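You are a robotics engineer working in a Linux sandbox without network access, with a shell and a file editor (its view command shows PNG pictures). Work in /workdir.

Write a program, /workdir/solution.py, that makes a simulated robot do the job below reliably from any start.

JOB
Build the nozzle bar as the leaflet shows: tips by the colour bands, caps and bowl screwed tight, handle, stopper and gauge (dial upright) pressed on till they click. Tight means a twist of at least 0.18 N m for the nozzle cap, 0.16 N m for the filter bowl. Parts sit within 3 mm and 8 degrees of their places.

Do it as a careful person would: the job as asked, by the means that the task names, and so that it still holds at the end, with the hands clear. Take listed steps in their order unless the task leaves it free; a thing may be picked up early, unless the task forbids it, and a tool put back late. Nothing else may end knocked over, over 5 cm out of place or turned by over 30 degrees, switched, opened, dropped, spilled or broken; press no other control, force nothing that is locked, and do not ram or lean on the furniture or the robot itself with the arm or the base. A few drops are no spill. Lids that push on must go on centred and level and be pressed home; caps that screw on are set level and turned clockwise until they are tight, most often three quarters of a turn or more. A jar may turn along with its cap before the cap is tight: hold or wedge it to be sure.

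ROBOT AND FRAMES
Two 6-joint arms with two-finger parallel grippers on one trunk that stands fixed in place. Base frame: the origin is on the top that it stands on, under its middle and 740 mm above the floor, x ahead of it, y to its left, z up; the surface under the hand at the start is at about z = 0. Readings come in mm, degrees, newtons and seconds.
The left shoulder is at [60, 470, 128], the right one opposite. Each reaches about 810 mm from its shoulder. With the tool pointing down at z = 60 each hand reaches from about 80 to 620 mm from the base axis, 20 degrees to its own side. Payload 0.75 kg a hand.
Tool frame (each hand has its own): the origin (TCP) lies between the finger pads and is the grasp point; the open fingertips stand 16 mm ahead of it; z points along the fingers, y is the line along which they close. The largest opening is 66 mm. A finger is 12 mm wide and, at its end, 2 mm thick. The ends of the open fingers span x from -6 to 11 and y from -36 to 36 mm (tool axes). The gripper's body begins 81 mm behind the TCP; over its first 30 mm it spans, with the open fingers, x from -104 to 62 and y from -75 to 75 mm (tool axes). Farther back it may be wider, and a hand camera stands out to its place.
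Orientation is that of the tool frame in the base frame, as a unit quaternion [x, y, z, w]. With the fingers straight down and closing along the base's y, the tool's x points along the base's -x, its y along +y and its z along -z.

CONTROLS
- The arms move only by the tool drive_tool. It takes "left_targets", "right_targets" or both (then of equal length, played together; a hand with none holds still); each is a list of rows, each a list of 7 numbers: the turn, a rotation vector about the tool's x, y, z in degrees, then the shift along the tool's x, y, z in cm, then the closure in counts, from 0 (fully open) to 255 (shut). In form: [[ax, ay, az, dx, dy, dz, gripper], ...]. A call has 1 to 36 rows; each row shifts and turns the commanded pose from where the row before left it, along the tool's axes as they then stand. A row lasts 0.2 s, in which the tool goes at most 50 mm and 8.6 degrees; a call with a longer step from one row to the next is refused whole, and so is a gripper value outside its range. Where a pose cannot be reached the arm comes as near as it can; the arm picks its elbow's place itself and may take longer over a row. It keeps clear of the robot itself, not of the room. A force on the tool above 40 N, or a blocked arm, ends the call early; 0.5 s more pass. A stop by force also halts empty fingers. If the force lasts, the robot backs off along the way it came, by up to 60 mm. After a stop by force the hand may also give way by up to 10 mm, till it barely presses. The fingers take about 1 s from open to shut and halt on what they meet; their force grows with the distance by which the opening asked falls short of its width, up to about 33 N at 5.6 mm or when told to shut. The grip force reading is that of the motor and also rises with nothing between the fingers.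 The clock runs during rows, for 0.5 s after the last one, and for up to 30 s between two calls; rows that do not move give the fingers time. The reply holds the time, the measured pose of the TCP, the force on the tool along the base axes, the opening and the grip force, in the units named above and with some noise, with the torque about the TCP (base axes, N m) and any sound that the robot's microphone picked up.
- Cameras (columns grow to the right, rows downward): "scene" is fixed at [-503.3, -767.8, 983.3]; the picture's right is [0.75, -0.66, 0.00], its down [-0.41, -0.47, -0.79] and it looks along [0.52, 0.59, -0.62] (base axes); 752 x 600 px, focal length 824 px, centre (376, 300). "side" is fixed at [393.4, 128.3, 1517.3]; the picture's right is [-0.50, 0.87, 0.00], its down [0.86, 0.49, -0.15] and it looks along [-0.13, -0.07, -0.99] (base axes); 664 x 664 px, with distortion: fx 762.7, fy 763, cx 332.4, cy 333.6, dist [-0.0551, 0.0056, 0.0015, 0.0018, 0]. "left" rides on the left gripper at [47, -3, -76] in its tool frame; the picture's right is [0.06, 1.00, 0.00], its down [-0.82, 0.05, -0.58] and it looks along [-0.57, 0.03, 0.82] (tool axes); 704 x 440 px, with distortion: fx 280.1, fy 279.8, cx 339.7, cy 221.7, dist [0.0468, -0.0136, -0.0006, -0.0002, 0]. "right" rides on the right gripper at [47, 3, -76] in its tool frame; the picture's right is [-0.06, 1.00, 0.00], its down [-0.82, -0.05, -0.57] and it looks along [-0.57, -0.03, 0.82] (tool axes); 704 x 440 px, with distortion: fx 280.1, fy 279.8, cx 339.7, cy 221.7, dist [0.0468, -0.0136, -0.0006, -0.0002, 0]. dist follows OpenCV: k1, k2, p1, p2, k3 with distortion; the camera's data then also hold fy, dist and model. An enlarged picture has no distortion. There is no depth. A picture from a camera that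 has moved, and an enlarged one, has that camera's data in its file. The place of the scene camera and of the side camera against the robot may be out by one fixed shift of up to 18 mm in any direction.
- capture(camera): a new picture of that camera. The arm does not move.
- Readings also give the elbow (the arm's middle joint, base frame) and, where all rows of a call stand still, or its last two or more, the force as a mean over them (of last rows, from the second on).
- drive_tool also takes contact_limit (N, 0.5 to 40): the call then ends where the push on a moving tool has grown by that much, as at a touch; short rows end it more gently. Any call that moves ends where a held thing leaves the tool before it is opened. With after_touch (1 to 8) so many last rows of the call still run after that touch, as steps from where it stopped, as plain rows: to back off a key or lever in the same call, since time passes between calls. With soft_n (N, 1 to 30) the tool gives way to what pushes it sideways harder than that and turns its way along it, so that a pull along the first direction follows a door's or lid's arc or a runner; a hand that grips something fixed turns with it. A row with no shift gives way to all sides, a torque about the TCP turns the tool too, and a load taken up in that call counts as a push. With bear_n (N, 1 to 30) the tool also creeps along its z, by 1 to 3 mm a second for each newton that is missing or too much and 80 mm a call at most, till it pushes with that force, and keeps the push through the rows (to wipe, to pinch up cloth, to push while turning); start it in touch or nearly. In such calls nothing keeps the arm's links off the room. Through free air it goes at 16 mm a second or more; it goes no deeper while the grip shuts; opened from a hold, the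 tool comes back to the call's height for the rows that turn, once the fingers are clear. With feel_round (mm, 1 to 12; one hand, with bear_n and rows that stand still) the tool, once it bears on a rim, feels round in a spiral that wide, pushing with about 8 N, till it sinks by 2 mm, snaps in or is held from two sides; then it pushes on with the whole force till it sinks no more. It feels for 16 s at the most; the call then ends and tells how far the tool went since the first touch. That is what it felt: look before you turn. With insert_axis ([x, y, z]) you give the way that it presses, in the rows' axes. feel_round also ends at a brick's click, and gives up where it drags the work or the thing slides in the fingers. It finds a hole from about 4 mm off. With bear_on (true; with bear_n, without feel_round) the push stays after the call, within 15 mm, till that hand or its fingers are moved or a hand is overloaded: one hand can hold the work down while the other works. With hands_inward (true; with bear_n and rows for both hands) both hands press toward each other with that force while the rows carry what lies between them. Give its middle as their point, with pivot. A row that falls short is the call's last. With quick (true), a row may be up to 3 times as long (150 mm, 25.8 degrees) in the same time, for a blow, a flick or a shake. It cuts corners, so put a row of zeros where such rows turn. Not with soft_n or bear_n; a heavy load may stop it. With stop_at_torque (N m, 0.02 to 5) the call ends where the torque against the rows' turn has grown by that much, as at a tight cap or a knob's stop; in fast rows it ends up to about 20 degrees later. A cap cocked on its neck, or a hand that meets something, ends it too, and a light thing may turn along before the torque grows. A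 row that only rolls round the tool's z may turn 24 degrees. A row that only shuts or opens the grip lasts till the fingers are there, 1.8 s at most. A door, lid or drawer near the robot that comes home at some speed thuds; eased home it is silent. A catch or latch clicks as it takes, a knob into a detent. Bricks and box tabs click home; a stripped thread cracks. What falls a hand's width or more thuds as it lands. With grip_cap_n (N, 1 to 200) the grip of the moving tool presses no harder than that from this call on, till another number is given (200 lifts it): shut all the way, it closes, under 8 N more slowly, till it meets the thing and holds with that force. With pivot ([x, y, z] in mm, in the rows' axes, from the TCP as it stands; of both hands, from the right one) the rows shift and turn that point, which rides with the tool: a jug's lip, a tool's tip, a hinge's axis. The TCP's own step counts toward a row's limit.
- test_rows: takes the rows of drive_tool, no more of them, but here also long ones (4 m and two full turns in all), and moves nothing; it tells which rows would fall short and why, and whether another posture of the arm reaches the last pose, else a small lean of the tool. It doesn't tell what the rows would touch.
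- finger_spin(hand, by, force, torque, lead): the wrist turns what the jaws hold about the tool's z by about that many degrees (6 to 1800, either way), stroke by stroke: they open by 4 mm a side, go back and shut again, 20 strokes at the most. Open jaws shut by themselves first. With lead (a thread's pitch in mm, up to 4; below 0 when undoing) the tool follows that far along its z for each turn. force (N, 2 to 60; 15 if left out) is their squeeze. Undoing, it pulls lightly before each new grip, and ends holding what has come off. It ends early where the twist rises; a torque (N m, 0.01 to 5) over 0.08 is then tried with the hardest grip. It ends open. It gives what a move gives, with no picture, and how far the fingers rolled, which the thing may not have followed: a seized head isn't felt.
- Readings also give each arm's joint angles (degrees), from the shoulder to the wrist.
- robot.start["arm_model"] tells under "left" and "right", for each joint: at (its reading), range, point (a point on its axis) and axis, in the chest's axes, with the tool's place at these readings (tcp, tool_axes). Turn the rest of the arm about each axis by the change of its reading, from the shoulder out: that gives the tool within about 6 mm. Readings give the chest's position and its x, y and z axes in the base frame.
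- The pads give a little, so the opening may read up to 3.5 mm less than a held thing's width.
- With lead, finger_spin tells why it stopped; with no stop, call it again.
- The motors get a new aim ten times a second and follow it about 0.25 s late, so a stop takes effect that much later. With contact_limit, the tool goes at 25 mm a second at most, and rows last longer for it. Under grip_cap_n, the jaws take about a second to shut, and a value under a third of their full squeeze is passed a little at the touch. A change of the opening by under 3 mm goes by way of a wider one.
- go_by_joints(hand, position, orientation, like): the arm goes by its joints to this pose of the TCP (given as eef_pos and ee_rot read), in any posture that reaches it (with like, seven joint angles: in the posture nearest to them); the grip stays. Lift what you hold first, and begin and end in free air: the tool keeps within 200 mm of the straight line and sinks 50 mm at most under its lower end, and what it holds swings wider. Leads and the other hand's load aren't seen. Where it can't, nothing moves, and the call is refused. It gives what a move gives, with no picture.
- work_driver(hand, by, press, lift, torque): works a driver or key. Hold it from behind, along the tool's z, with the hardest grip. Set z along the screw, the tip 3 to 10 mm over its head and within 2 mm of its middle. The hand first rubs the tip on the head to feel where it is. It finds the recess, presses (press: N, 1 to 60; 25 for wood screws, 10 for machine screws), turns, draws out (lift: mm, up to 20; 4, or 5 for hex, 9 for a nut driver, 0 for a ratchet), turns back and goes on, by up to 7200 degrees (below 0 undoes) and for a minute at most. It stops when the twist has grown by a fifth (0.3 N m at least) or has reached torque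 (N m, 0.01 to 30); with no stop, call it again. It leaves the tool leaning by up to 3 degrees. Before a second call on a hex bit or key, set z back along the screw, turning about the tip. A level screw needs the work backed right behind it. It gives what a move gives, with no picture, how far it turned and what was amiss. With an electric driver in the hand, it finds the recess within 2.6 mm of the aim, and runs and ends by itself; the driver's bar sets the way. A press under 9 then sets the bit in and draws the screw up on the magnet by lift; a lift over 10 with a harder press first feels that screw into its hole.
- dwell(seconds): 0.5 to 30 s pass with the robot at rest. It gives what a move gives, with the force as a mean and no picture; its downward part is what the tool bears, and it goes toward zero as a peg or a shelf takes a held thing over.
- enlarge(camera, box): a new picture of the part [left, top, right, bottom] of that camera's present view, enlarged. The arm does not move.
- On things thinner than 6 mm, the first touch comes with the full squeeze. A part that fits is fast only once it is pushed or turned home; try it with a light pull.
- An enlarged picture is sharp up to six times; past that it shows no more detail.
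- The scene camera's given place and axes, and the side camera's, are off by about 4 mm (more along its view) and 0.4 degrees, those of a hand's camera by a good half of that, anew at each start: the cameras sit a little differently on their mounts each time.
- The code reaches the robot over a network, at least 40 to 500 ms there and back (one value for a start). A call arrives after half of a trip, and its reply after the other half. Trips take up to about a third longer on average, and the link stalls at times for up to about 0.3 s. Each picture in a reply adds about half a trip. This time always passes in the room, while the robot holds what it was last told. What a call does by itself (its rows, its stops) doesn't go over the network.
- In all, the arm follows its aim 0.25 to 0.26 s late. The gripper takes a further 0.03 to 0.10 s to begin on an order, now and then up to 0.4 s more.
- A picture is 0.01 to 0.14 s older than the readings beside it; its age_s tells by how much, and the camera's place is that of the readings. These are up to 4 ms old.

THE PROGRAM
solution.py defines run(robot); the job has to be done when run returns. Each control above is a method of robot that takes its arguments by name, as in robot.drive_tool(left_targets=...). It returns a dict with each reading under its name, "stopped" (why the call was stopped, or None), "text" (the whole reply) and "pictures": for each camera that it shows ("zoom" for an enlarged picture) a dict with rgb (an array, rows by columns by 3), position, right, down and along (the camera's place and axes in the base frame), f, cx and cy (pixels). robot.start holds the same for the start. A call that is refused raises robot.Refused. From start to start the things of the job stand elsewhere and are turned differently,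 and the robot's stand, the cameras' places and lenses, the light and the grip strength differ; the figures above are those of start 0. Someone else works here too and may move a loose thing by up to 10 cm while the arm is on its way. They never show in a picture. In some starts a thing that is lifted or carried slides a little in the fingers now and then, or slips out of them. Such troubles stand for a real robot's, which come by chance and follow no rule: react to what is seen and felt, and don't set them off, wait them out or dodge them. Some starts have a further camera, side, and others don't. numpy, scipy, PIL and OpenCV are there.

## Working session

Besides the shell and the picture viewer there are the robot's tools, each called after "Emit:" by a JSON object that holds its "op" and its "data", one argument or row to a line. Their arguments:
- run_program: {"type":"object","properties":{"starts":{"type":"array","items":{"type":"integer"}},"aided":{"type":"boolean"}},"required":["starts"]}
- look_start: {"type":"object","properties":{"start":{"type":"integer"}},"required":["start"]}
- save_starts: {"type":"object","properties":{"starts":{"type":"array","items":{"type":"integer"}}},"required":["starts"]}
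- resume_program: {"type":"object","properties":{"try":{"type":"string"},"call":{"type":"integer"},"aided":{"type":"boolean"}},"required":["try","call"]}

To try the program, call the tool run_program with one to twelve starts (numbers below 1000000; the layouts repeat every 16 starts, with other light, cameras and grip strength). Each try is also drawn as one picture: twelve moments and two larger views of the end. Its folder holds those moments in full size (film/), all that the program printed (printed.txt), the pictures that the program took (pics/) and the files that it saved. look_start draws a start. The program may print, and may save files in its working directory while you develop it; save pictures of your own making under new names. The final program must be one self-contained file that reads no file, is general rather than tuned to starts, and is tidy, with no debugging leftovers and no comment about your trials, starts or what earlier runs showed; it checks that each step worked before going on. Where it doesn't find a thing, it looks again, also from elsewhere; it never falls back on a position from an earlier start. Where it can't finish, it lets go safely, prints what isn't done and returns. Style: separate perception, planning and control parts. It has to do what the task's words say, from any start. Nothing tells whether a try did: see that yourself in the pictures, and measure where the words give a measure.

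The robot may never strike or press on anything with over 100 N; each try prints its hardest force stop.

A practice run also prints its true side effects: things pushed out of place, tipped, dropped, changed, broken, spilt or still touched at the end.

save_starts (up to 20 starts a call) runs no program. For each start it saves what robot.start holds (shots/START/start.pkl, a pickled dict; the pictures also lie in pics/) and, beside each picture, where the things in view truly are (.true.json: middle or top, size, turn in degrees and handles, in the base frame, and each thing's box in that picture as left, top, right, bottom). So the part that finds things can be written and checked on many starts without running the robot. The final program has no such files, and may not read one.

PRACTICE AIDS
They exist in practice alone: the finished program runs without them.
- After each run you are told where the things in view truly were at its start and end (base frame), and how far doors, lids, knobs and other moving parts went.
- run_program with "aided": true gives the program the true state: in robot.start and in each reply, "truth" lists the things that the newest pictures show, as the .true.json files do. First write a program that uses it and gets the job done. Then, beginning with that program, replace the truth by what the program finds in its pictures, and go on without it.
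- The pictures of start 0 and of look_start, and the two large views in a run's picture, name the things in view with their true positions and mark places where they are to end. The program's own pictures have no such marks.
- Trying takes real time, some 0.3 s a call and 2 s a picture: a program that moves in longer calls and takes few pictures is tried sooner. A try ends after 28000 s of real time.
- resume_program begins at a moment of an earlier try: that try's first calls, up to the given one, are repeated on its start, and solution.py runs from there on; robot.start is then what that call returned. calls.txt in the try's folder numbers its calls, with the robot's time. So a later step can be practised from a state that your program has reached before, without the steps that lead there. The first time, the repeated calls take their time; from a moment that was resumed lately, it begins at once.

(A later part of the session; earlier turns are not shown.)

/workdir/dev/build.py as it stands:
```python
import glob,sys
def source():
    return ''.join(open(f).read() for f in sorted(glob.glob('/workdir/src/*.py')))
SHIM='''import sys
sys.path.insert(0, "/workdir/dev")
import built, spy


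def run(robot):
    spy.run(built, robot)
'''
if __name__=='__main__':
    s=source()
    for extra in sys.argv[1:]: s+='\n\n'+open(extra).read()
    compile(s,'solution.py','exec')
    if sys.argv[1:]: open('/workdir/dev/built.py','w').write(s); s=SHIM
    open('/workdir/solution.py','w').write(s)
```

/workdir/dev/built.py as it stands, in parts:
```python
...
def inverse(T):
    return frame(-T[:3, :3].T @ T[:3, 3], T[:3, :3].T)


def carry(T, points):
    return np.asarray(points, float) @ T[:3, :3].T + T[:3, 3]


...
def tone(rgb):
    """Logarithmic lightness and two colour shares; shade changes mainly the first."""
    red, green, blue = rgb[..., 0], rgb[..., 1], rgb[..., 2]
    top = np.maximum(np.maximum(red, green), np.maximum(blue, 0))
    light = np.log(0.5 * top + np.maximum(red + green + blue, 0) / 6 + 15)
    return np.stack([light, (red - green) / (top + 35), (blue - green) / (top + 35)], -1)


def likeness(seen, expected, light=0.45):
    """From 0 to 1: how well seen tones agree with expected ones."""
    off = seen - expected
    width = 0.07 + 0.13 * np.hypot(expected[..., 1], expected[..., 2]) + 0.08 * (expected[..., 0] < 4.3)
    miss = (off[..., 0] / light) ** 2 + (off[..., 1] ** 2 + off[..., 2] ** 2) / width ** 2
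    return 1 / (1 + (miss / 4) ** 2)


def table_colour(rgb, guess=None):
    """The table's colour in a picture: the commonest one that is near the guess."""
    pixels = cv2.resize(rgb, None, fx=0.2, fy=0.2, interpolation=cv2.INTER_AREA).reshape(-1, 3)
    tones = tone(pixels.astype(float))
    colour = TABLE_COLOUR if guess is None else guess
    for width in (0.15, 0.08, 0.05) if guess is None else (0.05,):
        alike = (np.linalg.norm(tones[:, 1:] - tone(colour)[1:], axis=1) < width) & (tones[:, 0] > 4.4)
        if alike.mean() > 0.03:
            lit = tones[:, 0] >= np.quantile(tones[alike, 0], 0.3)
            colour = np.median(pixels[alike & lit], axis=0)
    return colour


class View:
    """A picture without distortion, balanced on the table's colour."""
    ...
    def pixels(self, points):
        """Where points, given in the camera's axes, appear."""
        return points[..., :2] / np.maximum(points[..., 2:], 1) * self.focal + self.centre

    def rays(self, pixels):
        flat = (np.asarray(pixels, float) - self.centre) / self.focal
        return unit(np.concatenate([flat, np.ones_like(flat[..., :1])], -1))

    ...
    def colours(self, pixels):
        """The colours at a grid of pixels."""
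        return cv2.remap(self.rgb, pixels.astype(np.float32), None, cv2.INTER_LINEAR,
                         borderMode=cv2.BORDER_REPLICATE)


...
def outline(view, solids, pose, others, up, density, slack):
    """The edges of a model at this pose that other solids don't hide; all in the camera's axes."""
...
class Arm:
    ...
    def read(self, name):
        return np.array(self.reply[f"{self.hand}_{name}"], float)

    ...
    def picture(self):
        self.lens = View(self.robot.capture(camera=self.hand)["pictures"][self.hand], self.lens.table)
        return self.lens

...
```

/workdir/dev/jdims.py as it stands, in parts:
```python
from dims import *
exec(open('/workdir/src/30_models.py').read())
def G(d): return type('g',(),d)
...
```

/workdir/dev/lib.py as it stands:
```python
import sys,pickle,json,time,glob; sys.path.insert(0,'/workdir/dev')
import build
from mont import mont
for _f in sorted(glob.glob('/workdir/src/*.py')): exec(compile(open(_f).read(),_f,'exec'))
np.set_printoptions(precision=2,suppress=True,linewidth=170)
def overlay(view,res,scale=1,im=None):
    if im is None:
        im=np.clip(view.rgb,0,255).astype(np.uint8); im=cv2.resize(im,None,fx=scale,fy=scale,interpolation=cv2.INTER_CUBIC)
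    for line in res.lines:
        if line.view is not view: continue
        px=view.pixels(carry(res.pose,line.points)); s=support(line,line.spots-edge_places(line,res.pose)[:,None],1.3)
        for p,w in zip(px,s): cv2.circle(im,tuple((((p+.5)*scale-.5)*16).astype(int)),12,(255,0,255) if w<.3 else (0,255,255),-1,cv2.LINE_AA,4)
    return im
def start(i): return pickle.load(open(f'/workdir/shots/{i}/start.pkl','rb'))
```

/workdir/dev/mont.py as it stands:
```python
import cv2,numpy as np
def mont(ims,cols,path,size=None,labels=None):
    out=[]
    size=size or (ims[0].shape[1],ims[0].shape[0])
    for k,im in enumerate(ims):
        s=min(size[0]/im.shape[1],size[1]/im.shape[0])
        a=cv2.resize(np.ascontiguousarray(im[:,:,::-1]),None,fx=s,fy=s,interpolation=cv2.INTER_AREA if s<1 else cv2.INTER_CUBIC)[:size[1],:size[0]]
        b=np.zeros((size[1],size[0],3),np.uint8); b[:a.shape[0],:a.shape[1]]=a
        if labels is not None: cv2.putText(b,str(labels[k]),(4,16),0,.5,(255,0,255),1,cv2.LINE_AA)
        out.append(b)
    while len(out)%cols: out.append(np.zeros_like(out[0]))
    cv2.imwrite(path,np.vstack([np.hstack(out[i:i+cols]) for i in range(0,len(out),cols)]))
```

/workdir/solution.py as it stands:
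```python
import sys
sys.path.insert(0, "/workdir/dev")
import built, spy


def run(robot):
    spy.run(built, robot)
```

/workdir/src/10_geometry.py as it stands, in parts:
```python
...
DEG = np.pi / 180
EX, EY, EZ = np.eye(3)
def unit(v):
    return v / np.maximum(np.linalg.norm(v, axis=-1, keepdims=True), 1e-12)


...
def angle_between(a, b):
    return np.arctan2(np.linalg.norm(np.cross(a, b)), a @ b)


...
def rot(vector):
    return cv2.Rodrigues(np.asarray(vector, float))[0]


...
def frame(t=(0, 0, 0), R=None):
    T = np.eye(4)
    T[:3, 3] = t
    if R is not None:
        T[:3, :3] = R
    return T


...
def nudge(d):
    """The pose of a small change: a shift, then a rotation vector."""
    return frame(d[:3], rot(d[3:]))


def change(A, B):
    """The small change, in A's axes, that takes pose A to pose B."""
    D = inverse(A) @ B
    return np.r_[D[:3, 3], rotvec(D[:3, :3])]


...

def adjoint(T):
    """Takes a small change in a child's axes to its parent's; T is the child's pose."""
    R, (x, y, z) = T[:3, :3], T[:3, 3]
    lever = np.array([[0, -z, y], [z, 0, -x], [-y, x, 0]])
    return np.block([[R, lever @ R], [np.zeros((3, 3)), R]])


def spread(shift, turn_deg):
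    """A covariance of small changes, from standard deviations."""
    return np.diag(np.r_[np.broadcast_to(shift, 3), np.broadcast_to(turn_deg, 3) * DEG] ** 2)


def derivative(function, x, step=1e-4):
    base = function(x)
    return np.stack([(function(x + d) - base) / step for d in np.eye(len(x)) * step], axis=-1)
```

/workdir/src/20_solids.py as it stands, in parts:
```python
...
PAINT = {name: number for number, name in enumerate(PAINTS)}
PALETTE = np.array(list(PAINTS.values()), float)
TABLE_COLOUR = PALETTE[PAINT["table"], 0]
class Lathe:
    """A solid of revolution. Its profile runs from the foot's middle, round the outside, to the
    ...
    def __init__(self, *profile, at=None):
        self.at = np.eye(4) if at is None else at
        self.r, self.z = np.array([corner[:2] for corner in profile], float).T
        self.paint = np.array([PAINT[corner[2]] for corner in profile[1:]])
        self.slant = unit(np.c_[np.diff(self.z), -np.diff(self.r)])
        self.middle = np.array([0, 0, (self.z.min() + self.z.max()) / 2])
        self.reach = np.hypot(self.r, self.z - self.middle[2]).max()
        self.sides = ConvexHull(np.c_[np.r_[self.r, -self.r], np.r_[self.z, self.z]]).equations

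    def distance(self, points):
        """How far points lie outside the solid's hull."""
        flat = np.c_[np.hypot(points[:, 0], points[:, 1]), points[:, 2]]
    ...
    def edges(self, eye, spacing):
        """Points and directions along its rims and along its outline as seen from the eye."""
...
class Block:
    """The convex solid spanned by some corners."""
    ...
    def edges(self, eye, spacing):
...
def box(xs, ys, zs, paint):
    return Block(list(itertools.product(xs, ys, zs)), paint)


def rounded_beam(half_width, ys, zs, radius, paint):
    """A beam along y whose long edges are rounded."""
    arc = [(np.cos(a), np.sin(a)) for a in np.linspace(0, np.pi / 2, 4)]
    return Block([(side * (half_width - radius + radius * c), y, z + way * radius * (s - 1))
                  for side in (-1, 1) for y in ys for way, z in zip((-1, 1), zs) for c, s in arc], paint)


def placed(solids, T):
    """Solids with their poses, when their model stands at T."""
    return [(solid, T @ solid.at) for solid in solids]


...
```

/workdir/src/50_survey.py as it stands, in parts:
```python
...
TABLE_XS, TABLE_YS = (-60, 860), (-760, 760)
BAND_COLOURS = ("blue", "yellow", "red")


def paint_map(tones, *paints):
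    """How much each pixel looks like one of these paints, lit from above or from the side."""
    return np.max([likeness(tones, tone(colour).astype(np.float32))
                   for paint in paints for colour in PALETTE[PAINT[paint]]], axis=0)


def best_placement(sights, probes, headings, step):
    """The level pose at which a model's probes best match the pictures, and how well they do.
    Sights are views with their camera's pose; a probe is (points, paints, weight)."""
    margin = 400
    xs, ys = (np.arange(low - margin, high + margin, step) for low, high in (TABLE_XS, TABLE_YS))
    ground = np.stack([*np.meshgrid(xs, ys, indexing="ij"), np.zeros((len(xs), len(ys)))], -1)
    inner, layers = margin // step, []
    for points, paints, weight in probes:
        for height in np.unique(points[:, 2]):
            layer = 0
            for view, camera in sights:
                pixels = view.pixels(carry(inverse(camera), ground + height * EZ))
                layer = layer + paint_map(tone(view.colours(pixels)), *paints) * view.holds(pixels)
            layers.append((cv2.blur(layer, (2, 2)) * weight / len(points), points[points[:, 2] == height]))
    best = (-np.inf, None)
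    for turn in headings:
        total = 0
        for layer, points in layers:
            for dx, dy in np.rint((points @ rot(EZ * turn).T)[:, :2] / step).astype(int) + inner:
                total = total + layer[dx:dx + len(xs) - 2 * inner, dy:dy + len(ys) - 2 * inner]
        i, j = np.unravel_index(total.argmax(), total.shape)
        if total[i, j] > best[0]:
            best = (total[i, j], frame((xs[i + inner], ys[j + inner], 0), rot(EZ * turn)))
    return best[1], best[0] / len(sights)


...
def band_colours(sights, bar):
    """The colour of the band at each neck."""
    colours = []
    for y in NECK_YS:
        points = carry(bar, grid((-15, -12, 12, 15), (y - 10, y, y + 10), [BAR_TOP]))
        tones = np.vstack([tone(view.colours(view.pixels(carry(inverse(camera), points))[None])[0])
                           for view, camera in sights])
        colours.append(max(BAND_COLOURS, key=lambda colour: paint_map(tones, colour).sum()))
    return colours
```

View /workdir/pics/a.png

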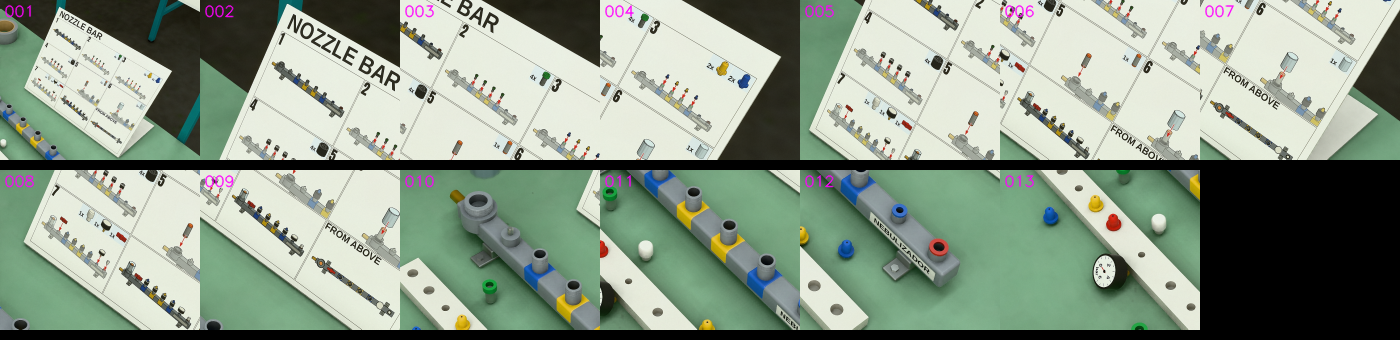

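```bash
cd /workdir; python3 - <<'E'
import sys; sys.path.insert(0,'dev')
import cv2,glob
from mont import mont
a=cv2.imread('runs/003_start9/pics/008_zoom.png')[:,:,::-1]; b=cv2.imread('runs/003_start9/pics/009_zoom.png')[:,:,::-1]
H,W=a.shape[:2]
mont([a[int(H*.15):int(H*.75),int(W*.12):int(W*.7)],b[int(H*.6):,int(W*.62):]],2,'pics/a.png',size=(700,560))
E
grep -n -B2 -A6 test_rows runs/004_start9/solution.py | head -40; head -c 2500 runs/004_start9/printed.txt
```

```text
30-    t=time.time(); r=robot.enlarge(camera='right',box=[252,120,452,245]); print(time.time()-t, r['text'])
31-    t=time.time(); r=robot.dwell(seconds=2); print(time.time()-t, r['text'])
32:    t=time.time(); r=robot.test_rows(right_targets=[[0,0,0,-50,0,0,0]]); print(time.time()-t, r)
/workdir/runs/004_start9 True 2
real 0.98 t 2.6 cmd [ 380. -100.  200.] read [377.7, -100.3, 195.7] [ 0.92  0.   -0.11] F [-3.3, -3.4, -1.8] []
time_s: 2.6
left_eef_pos: [386.1, 436.2, 300.3]
left_ee_rot: [0.0, 1.0, 0.001, -0.01]
left_contact_force: [-0.2, 0.9, -0.1]
left_wrist_torque: [0.06, 0.0, 0.02]
left_opening: 66.1
left_grasp_force: 0.1
left_joint angles: [6.0, -3.8, 0.0, 80.6, 0.0, 104.3, 5.9]
left_elbow: [98.9, 466.3, 431.2]
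right_eef_pos: [377.7, -100.3, 195.7]
right_ee_rot: [-0.001, 1.0, -0.008, 0.0]
right_contact_force: [-3.3, -3.4, -1.8]
right_wrist_torque: [0.0, -0.01, 0.05]
right_opening: 66.1
right_grasp_force: 0.0
right_joint angles: [49.6, 27.5, 0.0, 57.0, -0.6, 96.2, 49.4]
right_elbow: [183.9, -324.0, 367.2]
right joints allow a turn about the tool's z of: [120.0, -220.0]
chest position: [0.1, -0.0, 128.0]
chest axes: [[1.0, 0.0, 0.0], [0.0, 1.0, 0.0], [0.0, 0.0, 1.0]]
dict_keys(['stopped', 'text', 'time_s', 'left_eef_pos', 'left_ee_rot', 'left_contact_force', 'left_wrist_torque', 'left_opening', 'left_grasp_force', 'left_joint angles', 'left_elbow', 'right_eef_pos', 'right_ee_rot', 'right_contact_force', 'right_wrist_torque', 'right_opening', 'right_grasp_force', 'right_joint angles', 'right_elbow', "right joints allow a turn about the tool's z of", 'chest position', 'chest axes', 'pictures'])
real 0.30 t 3.4 cmd [ 380. -100.  200.] read [377.9, -100.3, 196.7] [ 1.03 -0.11  0.  ] F [-2.8, -3.7, -1.6] []
real 0.30 t 4.2 cmd [ 380. -100.  200.] read [377.9, -100.2, 196.7] [ 0.92 -0.11  0.  ] F [-2.9, -4.5, -2.3] []
real 0.31 t 5.0 cmd [ 380. -100.  200.] read [378.1, -100.0, 196.3] [ 1.03 -0.11  0.  ] F [-3.6, -4.4, -1.5] []
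real 0.32 t 5.8 cmd [ 381. -100.  200.] read [379.1, -98.9, 195.6] [ 1.03 -0.11  0.  ] F [-3.6, -3.3, -1.4] []
real 0.90 t 6.6 cmd [ 382. -100.  200.] read [379.3, -98.8, 195.9] [ 1.03 -0.11  0.  ] F [-3.1, -4.3, -3.1] []
real 0.32 t 7.4 cmd [ 383. -100.  200.] read [379.4, -98.7, 195.5] [1.03 0.   0.  ] F [-3.2, -4.7, -1.5] []
real 0.32 t 8.2 cmd [ 384. -100.  200.] read [380.5, -97.9, 195.7] [ 1.03 -0.11  0.  ] F [-3.2, -3.9, -2.0] []
real 0.34 t 9.1 cmd [ 385. -100.  200.] read [381.2, -97.5, 196.2] [ 1.03 -0.11  0.11] F [-4.5, -3.2, -1.8] []
real 0.31 t 9.9 cmd [ 386. -100.  200.] read [382.9, -98.2, 196.3] [ 1.03 -0.11  0.11] F [-4.3, -3.2, -1.7] []
real 0.32 t 10.7 cmd [ 385. -100.  200.] read [383.2, -98.0, 196.3] [ 0.92 -0.23  0.11] F [-1.8, -1.3, -0.2] []
real 0.32 t 11.5 cmd [ 384. -100.  200.] read [383.4, 
```

View /workdir/pics/a.png

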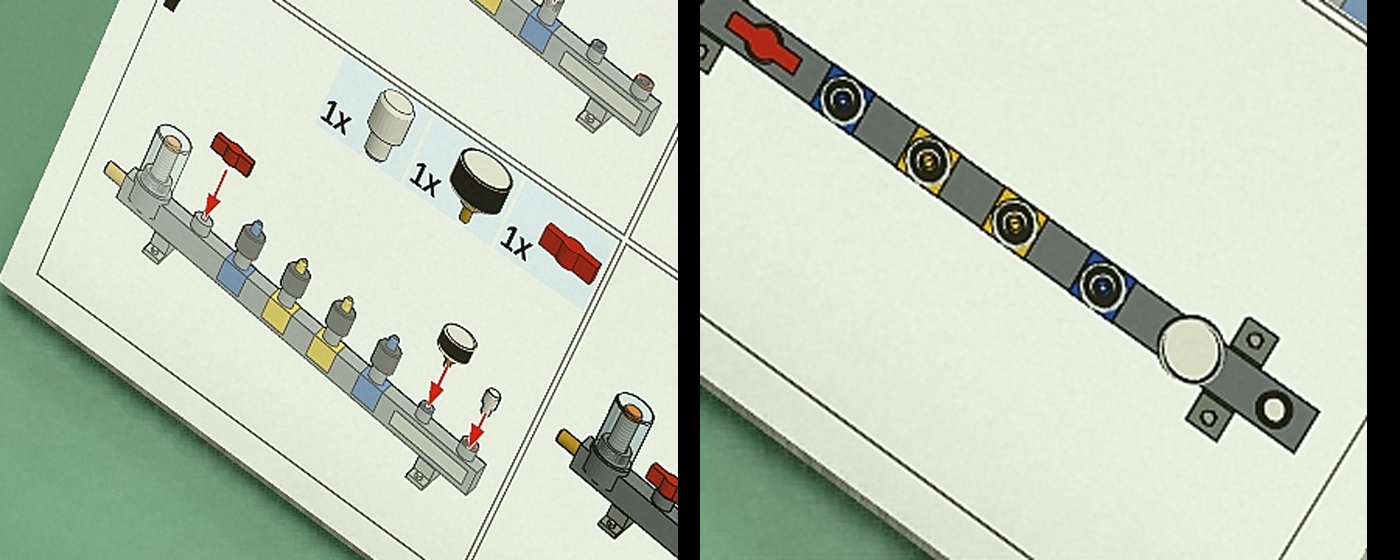

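```bash
cd /workdir/dev; python3 - <<'E'
from lib import *
for i in (0,3,5):
    s=start(i); v=View(s['pictures']['scene'])
    if i==0:
        for p in ((296,440),(296,420),(290,395),(215,272),(143,150),(118,20),(264,440),(328,440),(200,280),(230,264)):
            d=v.told[:3,:3]@v.rays(p); e=v.told[:3,3]+[8,5,0]; print(p,e+d*(-e[1]/d[1]))
ims=[]
for i in (0,3,5,14):
    s=start(i); v=View(s['pictures']['side']); TB=pickle.load(open('truebar.pkl','rb'))[i]; C=TB['cams'][0]
    xs,ys=np.meshgrid(np.arange(800,-250,-2.5),np.arange(760,-760,-2.5),indexing='ij')
    im=np.clip(v.colours(v.pixels(carry(inverse(C),np.stack([xs,ys,0*xs],-1)))),0,255).astype(np.uint8).copy()
    for sy in (470,-470):
        for r in (60,100): cv2.circle(im,(int((760-sy)/2.5),int((800-60)/2.5)),int(r/2.5),(255,0,0),1)
    ims.append(im)
mont(ims,2,'../pics/a.png')
E
```

```text
(296, 440) [  1.46   0.   -14.74]
(296, 420) [ 4.74  0.   29.27]
(290, 395) [-2.23  0.   89.09]
(215, 272) [-97.08  -0.   368.17]
(143, 150) [-160.4    0.   561.4]
(118, 20) [-160.11    0.    701.64]
(264, 440) [-56.76   0.    27.68]
(328, 440) [ 65.1    0.   -61.11]
(200, 280) [-119.22    0.    366.51]
(230, 264) [-74.49   0.   369.86]
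```

View /workdir/pics/a.png

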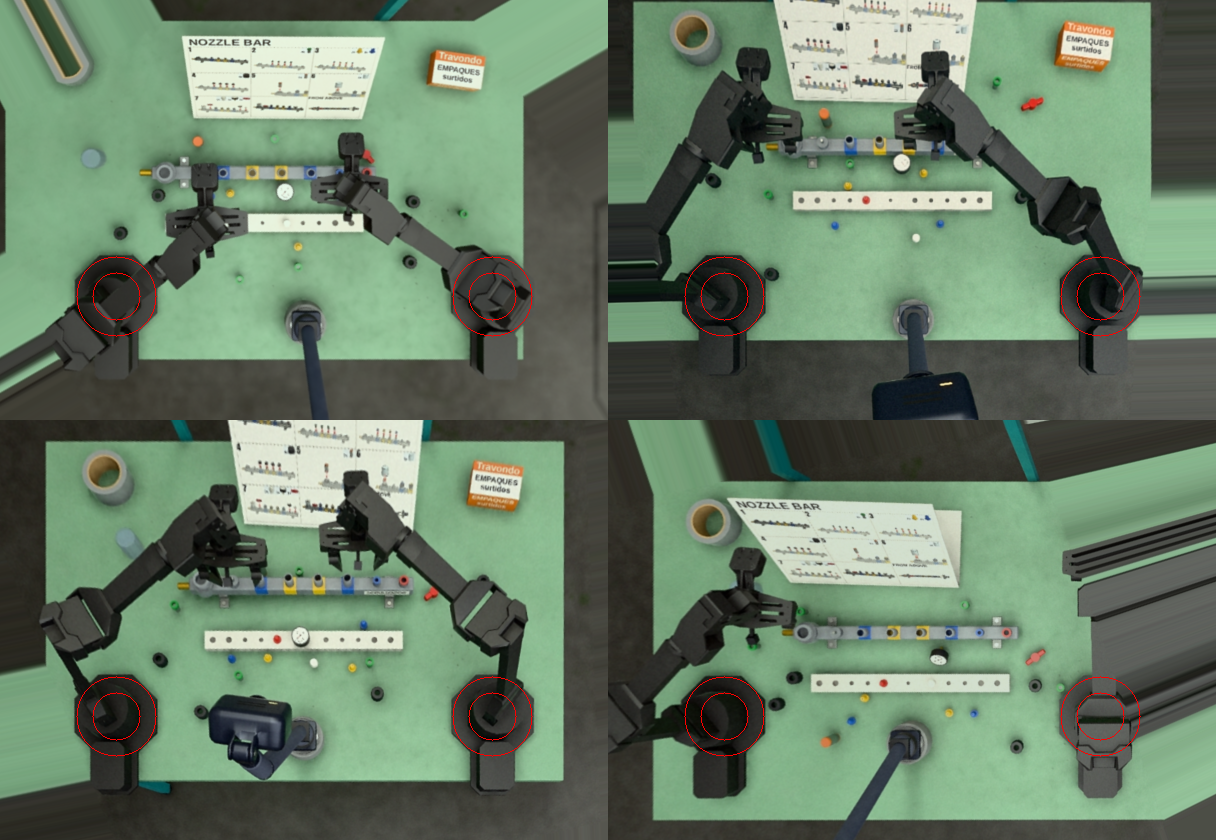

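```bash
cd /workdir; mkdir -p dev/old; cp -r src dev/old/src_v1; cp dev/lib.py dev/old/
python3 - <<'E'
import re
p='src/20_solids.py'; s=open(p).read()
s=s.replace('''        self.sides = ConvexHull(np.c_[np.r_[self.r, -self.r], np.r_[self.z, self.z]]).equations
''','''        self.sides = ConvexHull(np.c_[np.r_[self.r, -self.r], np.r_[self.z, self.z]]).equations
        self.corners = np.array([(r * np.cos(a), r * np.sin(a), z) for r, z in zip(self.r, self.z) if r > 0
                                 for a in np.arange(8) * np.pi / 4])
''')
open(p,'w').write(s)
p='src/10_geometry.py'; s=open(p).read()
s=s.replace('''def adjoint(T):''','''def backed(T, distance):
    return T @ frame((0, 0, -distance))


def tilt(T):
    return angle_between(T[:3, 2], EZ)


def adjoint(T):''')
s=s.replace('''def derivative(function, x, step=1e-4):
    base = function(x)
    return np.stack([(function(x + d) - base) / step for d in np.eye(len(x)) * step], axis=-1)
''','''def spread_at(T, axes, shift, turn_deg):
    """The covariance of changes to pose T, from standard deviations in other axes."""
    lever = adjoint(inverse(T) @ axes)
    return lever @ spread(shift, turn_deg) @ lever.T
''')
open(p,'w').write(s)
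E
cat > src/30_models.py <<'E'
# ======================================================================================
# Models of the things
# ======================================================================================

# The bar's axes: origin on the table under its middle, y along it to the filter, z up.
BAR_TOP = 50.0
NECK_YS, NECK_TOP = (105.0, 35.0, -35.0, -105.0), 78.0
FILTER_Y, FILTER_TOP = 245.0, 70.0
STEM_Y, STEM_FOOT, STEM_TOP = 170.0, 64.0, 78.5
GAUGE_Y, STOPPER_Y, PORT_TOP = -175.0, -240.0, 66.7
BRACKETS = [box((-41, 41), (y - 13, y + 13), (0, 8), "steel") for y in (-207, 205)]


def bar_solids(bands):
    """The bare bar with these colours of the bands."""
    def post(y, *profile):
        return Lathe(*profile, at=frame((0, y, 0)))

    top = BAR_TOP
    solids = [
        rounded_beam(16.1, (-263.4, 277.5), (top - 30.5, top), 4, "grey"),
        post(FILTER_Y, (0, 30), (26, 30, "grey"), (26, 56, "grey"), (19.9, 56, "grey"),
             (19.9, FILTER_TOP - 1.2, "grey"), (19, FILTER_TOP - 0.2, "grey"), (13, FILTER_TOP - 0.2, "grey"),
             (13, 56, "hole"), (0, 56, "hole")),
        post(STEM_Y, (0, top), (13, top, "grey"), (13, STEM_FOOT, "grey"), (4, STEM_FOOT, "grey"),
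             (4, STEM_TOP - 1, "steel"), (3, STEM_TOP, "steel"), (0, STEM_TOP, "steel")),
        Lathe((0, 277.5), (7.8, 277.5, "brass"), (7.8, 309, "brass"), (0, 309, "brass"),
              at=frame((0, 0, 35), rot(-EX * np.pi / 2)))]
    for y, colour in zip(NECK_YS, bands):
        solids.append(rounded_beam(16.15, (y - 14.6, y + 14.6), (top - 30.55, top + 0.05), 4, colour))
        solids.append(post(y, (0, top), (10.8, top, "grey"), (10.8, NECK_TOP - 1, "grey"),
                           (10.1, NECK_TOP - 0.3, "grey"), (7.5, NECK_TOP - 0.3, "grey"),
                           (7.5, top + 1, "hole"), (0, top + 1, "hole")))
    for y, radius, bore, colour in ((GAUGE_Y, 9, 4.3, "blue"), (STOPPER_Y, 11, 6.3, "red")):
        solids.append(post(y, (0, top), (radius, top, "grey"), (radius, PORT_TOP - 2.8, "grey"),
                           (radius, PORT_TOP, colour), (bore, PORT_TOP, colour), (bore, top + 1, "hole"),
                           (0, top + 1, "hole")))
    return solids


# The rack's axes: origin on the table under its middle, y along it as on the bar.
RACK_HALF, RACK_TOP, STOPPER_POCKET_Y = (21.0, 246.0), 18.0, -57.0
RACK = [box((-RACK_HALF[0], RACK_HALF[0]), (-RACK_HALF[1], RACK_HALF[1]), (0, RACK_TOP), "white")]

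# The leaflet's axes: origin at the middle of its lower edge, y along that, leaning toward x.
LEAFLET_HALF, LEAFLET_LENGTH = 210.0, 305.0
LEAFLET_UP = np.array([np.sin(30 * DEG), 0, np.cos(30 * DEG)])
LEAFLET = [Block([corner + y * EY for corner in (0 * EX, LEAFLET_UP * LEAFLET_LENGTH, 200 * EX)
                  for y in (-LEAFLET_HALF, LEAFLET_HALF)], "white")]


def pillar(radius, height, at):
    return Lathe((0, 0), (radius, 0, "finger"), (radius, height, "finger"), (0, height, "finger"), at=at)


# The robot's trunk and the pedestals of its arms, in its base frame.
ROBOT = [pillar(48, 30, frame()), pillar(38, 105, frame()),
         pillar(26, 700, frame((0, 0, 90), rot(-EY * 19 * DEG))),
         *[pillar(radius, height, frame((60, y, 0))) for y in (-470, 470) for radius, height in ((104, 22), (62, 165))]]


def finger_solids(opening, *sections):
    """Both fingers in the tool's axes; a section is (z, least and most x, least and most y)."""
    return [Block([(x, side * (opening / 2 + y), z) for z, xs, ys in pair for x in xs for y in ys], "finger")
            for side in (-1, 1) for pair in zip(sections, sections[1:])]


FULL_OPENING = 66.0
FINGER_TIP = (16, (-1.45, 8.5), (-0.4, 1.3))
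FINGER_OUTLINE = (FINGER_TIP, (-25, (-16.7, 10.8), (3.8, 35.6)))
FINGER_BULK = (FINGER_TIP, (-25, (-17, 17), (3.5, 20)), (-62, (-35, 33), (5, 27)))


@dataclass(eq=False)
class Kind:
    """A kind of part. Its axes: origin at the middle of its foot, z up when it is in place."""
    name: str
    paint: str  # by which it is spotted
    solids: list
    tilts: tuple  # at which it can rest on the table, in degrees about its x
    width: float  # between the fingers
    pinch: float  # the height on its axis at which it is gripped
    pad: tuple  # where that point lies in the tool's axes
    turns: int = 0  # how many ways round are right for it; 0 for any
    pocket: float = 6.0  # the height of its foot when it stands in the rack
    slack: float = 0.25  # how far its true outline may be from the model's

    def __post_init__(self):
        self.corners = np.vstack([solid.corners for solid in self.solids])
        self.height = self.corners[:, 2].max()
        self.middle = self.height / 2 * EZ
        self.reach = np.linalg.norm(self.corners - self.middle, axis=1).max()

    def resting(self, tilt_deg, turn):
        """A pose in which it rests on the table with its middle over the origin."""
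        R = rot(EZ * turn) @ rot(EX * tilt_deg * DEG)
        return frame((*-(R @ self.middle)[:2], -(self.corners @ R[2]).min()), R)


def nozzle_tip(paint):
    return Kind(f"{paint} tip", paint, [Lathe(
        (0, 0), (5, 0, paint), (5, 6, paint), (9.9, 6, paint), (9.9, 8.8, paint), (6.7, 8.8, paint),
        (6.6, 19.5, paint), (4.15, 25, paint), (1.1, 25, paint), (0, 25, "hole"))],
        tilts=(0, 106), width=13.3, pinch=17, pad=(2.5, 0, 12.5), pocket=12)


TIPS = {paint: nozzle_tip(paint) for paint in ("blue", "yellow", "red")}
STRAINER = Kind("strainer", "green", [Lathe(
    (0, 0), (6.2, 0, "mesh"), (6.9, 0.7, "mesh"), (6.9, 24, "mesh"), (9.8, 24, "green"), (9.8, 32, "green"),
    (5.4, 32, "green"), (5.4, 24, "green"), (0, 24, "grey"))],
    tilts=(0, 84, 180), width=19.6, pinch=29, pad=(2.5, 0, 12))
CAP = Kind("nozzle cap", "black", [Lathe(
    (0, 21), (7, 21, "dark"), (11.3, 21, "dark"), (11.3, 0, "dark"), (15.6, 0, "black"), (15.6, 22.6, "black"),
    (14.2, 24, "black"), (7, 24, "black"), (7, 1, "dark"), (0, 1, "dark"))],
    tilts=(0, 90, 180), width=32, pinch=14, pad=(0.5, 0, 10), slack=0.5)
SCREEN = Kind("filter screen", "orange", [Lathe(
    (0, 0), (10.5, 0, "orange"), (12, 1.5, "orange"), (12, 5, "orange"), (12, 53, "mesh"),
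    (12, 56.5, "orange"), (10.5, 58, "orange"), (0, 58, "orange"))],
    tilts=(0, 90), width=24, pinch=47, pad=(1.5, 0, 9))
BOWL = Kind("filter bowl", "glass", [Lathe((0, 0), (24.6, 0, "glass"), (24.6, 60, "glass"), (0, 60, "glass"))],
            tilts=(0, 90), width=49.3, pinch=45, pad=(0.5, 0, 7), slack=0.5)
HANDLE = Kind("valve handle", "red", [
    Lathe((0, 0), (11, 0, "red"), (11, 16, "red"), (0, 16, "red")),
    Block(rounded_beam(5.55, (-27.5, 27.5), (0, 15.9), 2, "red").corners @ rot(EZ * np.pi / 2), "red")],
    tilts=(0, 90, 180), width=22, pinch=9, pad=(2, 0, 11.5), turns=2)
GAUGE = Kind("pressure gauge", "black", [Lathe(
    (0, 0), (3.3, 0, "brass"), (4, 0.7, "brass"), (4, 12, "brass"), (7, 12, "brass"), (7, 22, "brass"),
    (22, 22, "black"), (22, 40, "black"), (19.6, 40, "black"), (0, 40, "white"))],
    tilts=(0, 50, 90, 180), width=44, pinch=31, pad=(1.5, 0, 9), turns=1)
STOPPER = Kind("stopper", "white", [Lathe(
    (0, 0), (5, 0, "white"), (6, 1, "white"), (6, 12, "white"), (9.5, 12, "white"), (9.5, 26, "white"),
    (7.5, 28, "white"), (0, 28, "white"))],
    tilts=(0, 80, 180), width=19, pinch=22, pad=(2, 0, 11))
KINDS = [STRAINER, *TIPS.values(), CAP, SCREEN, BOWL, HANDLE, GAUGE, STOPPER]
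HANDLE_SPAN = 55.0


@dataclass(eq=False)
class Part:
    kind: Kind
    pose: np.ndarray
    seen_from: float = np.inf  # the distance of the nearest camera that has seen it there

    @property
    def middle(self):
        return carry(self.pose, self.kind.middle)

    @property
    def solids(self):
        return placed(self.kind.solids, self.pose)
E
python3 - <<'E'
p='/workdir/src/30_models.py'; s=open(p).read()
s=s.replace('''    (0, 21), (7, 21, "dark"), (11.3, 21, "dark"), (11.3, 0, "dark"), (15.6, 0, "black"), (15.6, 22.6, "black"),
    (14.2, 24, "black"), (7, 24, "black"), (7, 1, "dark"), (0, 1, "dark"))],''','''    (0, 20), (11.3, 20, "dark"), (11.3, 0, "dark"), (15.6, 0, "black"), (15.6, 22.6, "black"),
    (14.2, 24, "black"), (7, 24, "black"), (7, 20, "dark"), (0, 20, "dark"))],''')
open(p,'w').write(s)
E
cat > src/40_fit.py <<'E'
# ======================================================================================
# Perception: pictures, and fitting a model's edges to them
# ======================================================================================

def tone(rgb):
    """Logarithmic lightness and two colour shares; shade changes mainly the first."""
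    red, green, blue = rgb[..., 0], rgb[..., 1], rgb[..., 2]
    top = np.maximum(np.maximum(red, green), np.maximum(blue, 0))
    light = np.log(0.5 * top + np.maximum(red + green + blue, 0) / 6 + 15)
    return np.stack([light, (red - green) / (top + 35), (blue - green) / (top + 35)], -1)


def likeness(seen, expected, light=0.45):
    """From 0 to 1: how well seen tones agree with expected ones."""
    off = seen - expected
    width = 0.07 + 0.13 * np.hypot(expected[..., 1], expected[..., 2]) + 0.08 * (expected[..., 0] < 4.3)
    miss = (off[..., 0] / light) ** 2 + (off[..., 1] ** 2 + off[..., 2] ** 2) / width ** 2
    return 1 / (1 + (miss / 4) ** 2)


def paint_map(tones, *paints):
    """How much each pixel looks like one of these paints, lit from above or from the side."""
    return np.max([likeness(tones, tone(colour).astype(np.float32))
                   for paint in paints for colour in PALETTE[PAINT[paint]]], axis=0)


def table_colour(rgb, guess=None):
    """The table's colour in a picture: the commonest one that is near the guess."""
    pixels = cv2.resize(rgb, None, fx=0.2, fy=0.2, interpolation=cv2.INTER_AREA).reshape(-1, 3)
    tones = tone(pixels.astype(float))
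    colour = TABLE_COLOUR if guess is None else guess
    for width in (0.15, 0.08, 0.05) if guess is None else (0.05,):
        alike = (np.linalg.norm(tones[:, 1:] - tone(colour)[1:], axis=1) < width) & (tones[:, 0] > 4.4)
        if alike.mean() > 0.03:
            lit = tones[:, 0] >= np.quantile(tones[alike, 0], 0.3)
            colour = np.median(pixels[alike & lit], axis=0)
    return colour


class View:
    """A picture without distortion, balanced on the table's colour, with the camera's pose in the
    world and the solids that ride in front of its lens."""

    def __init__(self, picture, table=None):
        rgb = picture["rgb"]
        self.size = np.array(rgb.shape[1::-1])
        self.focal = np.array([picture["f"], picture.get("fy", picture["f"])], float)
        self.centre = np.array([picture["cx"], picture["cy"]], float) - 0.5
        self.table = table_colour(rgb, table)
        if np.any(picture.get("dist", 0)):
            K = np.diag([*self.focal, 1.0])
            K[:2, 2] = self.centre
            maps = cv2.initUndistortRectifyMap(K, np.array(picture["dist"], float), None, K,
                                               rgb.shape[1::-1], cv2.CV_32FC1)
            rgb = cv2.remap(rgb, *maps, cv2.INTER_CUBIC, borderMode=cv2.BORDER_REPLICATE)
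        gain = (TABLE_COLOUR / self.table).astype(np.float32)
        self.rgb = cv2.GaussianBlur(rgb * gain, (0, 0), 0.6)
        axes = np.array([picture["right"], picture["down"], picture["along"]], float).T
        self.camera = frame(picture["position"], Rotation.from_matrix(axes).as_matrix())
        self.riders = []

    @property
    def eye(self):
        return self.camera[:3, 3]

    def local(self, points):
        return (np.asarray(points, float) - self.eye) @ self.camera[:3, :3]

    def pixels(self, points):
        """Where points of the world appear."""
        local = self.local(points)
        return local[..., :2] / np.maximum(local[..., 2:], 1) * self.focal + self.centre

    def scale(self, points):
        """Pixels for a millimetre at these points."""
        return self.focal[0] / np.maximum(self.local(points)[..., 2], 20)

    def rays(self, pixels):
        flat = (np.asarray(pixels, float) - self.centre) / self.focal
        return unit(np.concatenate([flat, np.ones_like(flat[..., :1])], -1)) @ self.camera[:3, :3].T

    def ground(self, pixel, height):
        """The point at this height that appears at the pixel."""
        ray = self.rays(pixel)
        return self.eye + ray * (height - self.eye[2]) / min(ray[2], -0.05)

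    def cast(self, scene, rays):
        return cast(scene + [(solid, self.camera @ T) for solid, T in self.riders], self.eye, rays)

    def holds(self, pixels, margin=3):
        return ((pixels >= margin) & (pixels <= self.size - 1 - margin)).all(-1)

    def colours(self, pixels):
        """The colours at a grid of pixels."""
        return cv2.remap(self.rgb, pixels.astype(np.float32), None, cv2.INTER_LINEAR,
                         borderMode=cv2.BORDER_REPLICATE)


def expected_tone(paint, normal):
    lit = np.clip(normal[:, 2:], -0.3, 1)
    return tone(PALETTE[paint, 0] * lit + PALETTE[paint, 1] * (1 - lit))


class Outline:
    """The edges of a model that other solids don't hide in a view: points in the model's axes,
    directions across the edges in the picture, and for both sides the tone expected and whether
    it is the model's own. Distances across the edges count in grains: so many pixels as the model
    may be out by."""

    def __init__(self, view, solids, pose, others, density, slack):
        self.view = view
        own = placed(solids, pose)
        scene = own + others
        points, directions = [], []
        for solid, T in own:
            spacing = max(density / view.scale(carry(T, solid.middle)), 0.7)
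            p, d = solid.edges(carry(inverse(T), view.eye), spacing)
            points.append(carry(T, p))
            directions.append(d @ T[:3, :3].T)
        points, directions = np.vstack(points), np.vstack(directions)
        pixels = view.pixels(points)
        across = unit(view.pixels(points + 0.01 * directions) - pixels)[:, ::-1] * (1, -1)
        keep = view.holds(pixels) & (view.local(points)[:, 2] > 20)
        sight = points[keep] - view.eye
        keep[keep] = view.cast(scene, unit(sight))[0] > np.linalg.norm(sight, axis=1) - 1.0
        points, pixels, across = points[keep], pixels[keep], across[keep]

        def beside(offset):
            _, normal, paint, which = view.cast(scene, view.rays(pixels + offset * across))
            return expected_tone(paint, normal), (which >= 0) & (which < len(own))

        tones, is_own = (np.stack(pair, 1) for pair in zip(beside(-1.3), beside(1.3)))
        hair = 0.1 * view.scale(points)[:, None]
        keep = np.linalg.norm(beside(-hair)[0] - beside(hair)[0], axis=1) > 0.1
        keep &= (np.linalg.norm(tones[:, 0] - tones[:, 1], axis=1) > 0.12) & is_own.any(1)
        self.points, self.across = carry(inverse(pose), points[keep]), across[keep]
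        self.tones, self.own = tones[keep], is_own[keep]
        self.grain = max(1.0, slack * np.median(view.scale(points))) if len(points) else 1.0
        self.spots = self.weights = None

    def places(self, pose):
        return (self.view.pixels(carry(pose, self.points)) * self.across).sum(1) / self.grain

    def slopes(self, pose):
        """How each point moves across its edge with a small change of the pose."""
        p = self.view.local(carry(pose, self.points))
        pull = self.across * self.view.focal / p[:, 2:] / self.grain
        force = np.c_[pull, -(pull * p[:, :2]).sum(1) / p[:, 2]] @ self.view.camera[:3, :3].T @ pose[:3, :3]
        return np.c_[force, np.cross(self.points, force)]

    def find_edges(self, pose, reach, choices=5):
        """Notes, for each point, the likeliest edges in the picture within reach."""
        steps = int(reach * self.grain) + 4
        offsets = np.arange(-steps, steps + 1)
        grid = self.view.pixels(carry(pose, self.points))[:, None] + offsets[:, None] * self.across[:, None]
        along = self.across[:, None, ::-1] * (1, -1)
        strip = sum(self.view.colours(grid + way * along) for way in (-1, 0, 1)) / 3
        slope = np.linalg.norm(strip[:, 4:-2] - strip[:, 2:-4], axis=2)
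        before, at, after = slope[:, :-2], slope[:, 1:-1], slope[:, 2:]
        tones = tone(strip)
        inner, outer = tones[:, 2:-6], tones[:, 6:-2]
        weight = ((at > before) & (at >= after)) * at ** 2 / (at ** 2 + 8 ** 2) * self.view.holds(grid[:, 4:-4])
        for side, seen in enumerate((inner, outer)):
            floor = np.where(self.own[:, side], 0.03, 0.3)[:, None]
            weight = weight * (floor + (1 - floor) * likeness(seen, self.tones[:, side, None]))
        scale = (0.6, 1, 1)
        step, due = (inner - outer) * scale, (self.tones[:, 0] - self.tones[:, 1]) * scale
        agreement = np.clip((unit(step) * unit(due)[:, None]).sum(2), 0, 1)
        size = np.linalg.norm(step, axis=2) / np.linalg.norm(due, axis=1)[:, None]
        weight = weight * (0.1 + 0.9 * agreement ** 2) * np.minimum(size / 0.4, 1) ** 2
        best = np.argsort(-weight, axis=1)[:, :choices]
        fine = np.clip((after - before) / (2 * np.maximum(2 * at - before - after, 1e-6)), -0.5, 0.5)
        self.spots = np.take_along_axis(offsets[4:-4] + fine, best, 1) / self.grain + self.places(pose)[:, None]
        self.weights = np.take_along_axis(weight, best, 1)

    def gaps(self, pose):
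        return self.spots - self.places(pose)[:, None]

    def support(self, gaps, width):
        """How well edges in the picture back each point; gaps lead from points to edges."""
        return (self.weights * np.exp(-0.5 * (gaps / width) ** 2)).max(-1)

    def likeliest_change(self, pose, covariance, tries=600):
        """Of many changes drawn from the covariance, the one that the edges back best, and how coarse it is."""
        slopes = self.slopes(pose)
        values, vectors = np.linalg.eigh(covariance)
        root = vectors * np.sqrt(np.maximum(values, 0))
        motion = slopes @ root
        strengths, modes = np.linalg.eigh(motion.T @ motion / len(motion))
        strengths = np.sqrt(np.maximum(strengths, 0))
        width = max(1.5, 0.2 * strengths[-1], 0.5 * strengths[-4])
        draws = np.random.default_rng(0).normal(size=(tries, 6)) * (strengths > 0.7 * width) * 1.2
        draws[0] = 0
        changes = draws @ (root @ modes).T
        gaps = self.gaps(pose).astype(np.float32) - (changes @ slopes.T).astype(np.float32)[..., None]
        total = self.support(gaps, width).mean(1) - 0.004 * (draws ** 2).sum(1)
        return changes[total.argmax()], width


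@dataclass
class Fit:
    """A model's pose in the world, what the picture alone tells about small changes of it, and
    the share of its outline that the picture backs."""
    pose: np.ndarray
    information: np.ndarray
    score: float = 0.0
    outline: Outline = None

    @property
    def count(self):
        return len(self.outline.points) if self.outline else 0


def fit(view, solids, guess, covariance, others=(), passes=3, density=5, slack=0.2):
    """Fits a model's edges to a view; the covariance is that of changes to the guessed pose."""
    prior = np.linalg.inv(covariance)
    pose, width, result = guess, 2.0, Fit(guess, np.zeros((6, 6)))
    for number in range(passes):
        line = Outline(view, solids, pose, list(others), density * (1.6 if number == 0 else 1), slack)
        if len(line.points) < 6:
            break
        if number == 0:
            slopes = line.slopes(pose)
            sway = np.sqrt(np.quantile(((slopes @ covariance) * slopes).sum(1), 0.8))
            line.find_edges(pose, np.clip(2.5 * sway, 4, 70))
            jump, width = line.likeliest_change(pose, covariance)
            pose = pose @ nudge(jump)
        else:
            line.find_edges(pose, 2.5 * width + 2)
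        for sigma in np.geomspace(width, max(0.3 * width, 0.9), 6):
            gaps, slopes = line.gaps(pose), line.slopes(pose) / sigma
            belief = line.weights * np.exp(-0.5 * (gaps / sigma) ** 2)
            belief /= belief.sum(1, keepdims=True) + 0.2
            information = slopes.T @ (slopes * belief.sum(1)[:, None]) / 4
            pull = slopes.T @ (belief * gaps).sum(1) / sigma / 4 - prior @ change(guess, pose)
            pose = pose @ nudge(np.linalg.solve(information + prior, pull))
        width = max(0.5 * width, 1.5)
        result = Fit(pose, information, float(line.support(line.gaps(pose), 1.3).mean()), line)
    return result


E
python3 - <<'E'
p='/workdir/src/50_survey.py'; s=open(p).read()
a=s.index('def paint_map'); b=s.index('def best_placement')
s=s[:a]+s[b:]
s=s.replace('''def best_placement(sights, probes, headings, step):
    """The level pose at which a model's probes best match the pictures, and how well they do.
    Sights are views with their camera's pose; a probe is (points, paints, weight)."""''','''def best_placement(views, probes, headings, step):
    """The level pose at which a model's probes best match the views; a probe is (points, paints, weight)."""''')
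s=s.replace('''            for view, camera in sights:
                pixels = view.pixels(carry(inverse(camera), ground + height * EZ))
''','''            for view in views:
                pixels = view.pixels(ground + height * EZ)
''')
s=s.replace("return best[1], best[0] / len(sights)","return best[1]").replace(", 5)[0]",", 5)").replace(", 8)[0]",", 8)")
s=s.replace('''        tones = np.vstack([tone(view.colours(view.pixels(carry(inverse(camera), points))[None])[0])
                           for view, camera in sights])
''','''        seen = [(view, view.pixels(points)) for view in views]
        tones = np.vstack([tone(view.colours(pixels[None])[0])[view.holds(pixels)] for view, pixels in seen])
''')
s=s.replace('sights','views').replace('BAND_COLOURS = ("blue", "yellow", "red")','BAND_COLOURS = tuple(TIPS)')
open(p,'w').write(s.rstrip()+'\n\n\n')
E
cat src/50_survey.py | head -40
```

```text
# ======================================================================================
# Perception: finding the fixed things
# ======================================================================================

TABLE_XS, TABLE_YS = (-60, 860), (-760, 760)
BAND_COLOURS = tuple(TIPS)


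def best_placement(views, probes, headings, step):
    """The level pose at which a model's probes best match the views; a probe is (points, paints, weight)."""
    margin = 400
    xs, ys = (np.arange(low - margin, high + margin, step) for low, high in (TABLE_XS, TABLE_YS))
    ground = np.stack([*np.meshgrid(xs, ys, indexing="ij"), np.zeros((len(xs), len(ys)))], -1)
    inner, layers = margin // step, []
    for points, paints, weight in probes:
        for height in np.unique(points[:, 2]):
            layer = 0
            for view in views:
                pixels = view.pixels(ground + height * EZ)
                layer = layer + paint_map(tone(view.colours(pixels)), *paints) * view.holds(pixels)
            layers.append((cv2.blur(layer, (2, 2)) * weight / len(points), points[points[:, 2] == height]))
    best = (-np.inf, None)
    for turn in headings:
        total = 0
        for layer, points in layers:
            for dx, dy in np.rint((points @ rot(EZ * turn).T)[:, :2] / step).astype(int) + inner:
                total = total + layer[dx:dx + len(xs) - 2 * inner, dy:dy + len(ys) - 2 * inner]
        i, j = np.unravel_index(total.argmax(), total.shape)
        if total[i, j] > best[0]:
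            best = (total[i, j], frame((xs[i + inner], ys[j + inner], 0), rot(EZ * turn)))
    return best[1]


def grid(xs, ys, zs):
    return np.array(list(itertools.product(xs, ys, zs)), float)


def spot_bar(views):
    between = (-210, -140, -70, 0, 70, 140, 205)
    probes = [(grid((-13, 13), NECK_YS, [BAR_TOP]), BAND_COLOURS, 1.0),
```

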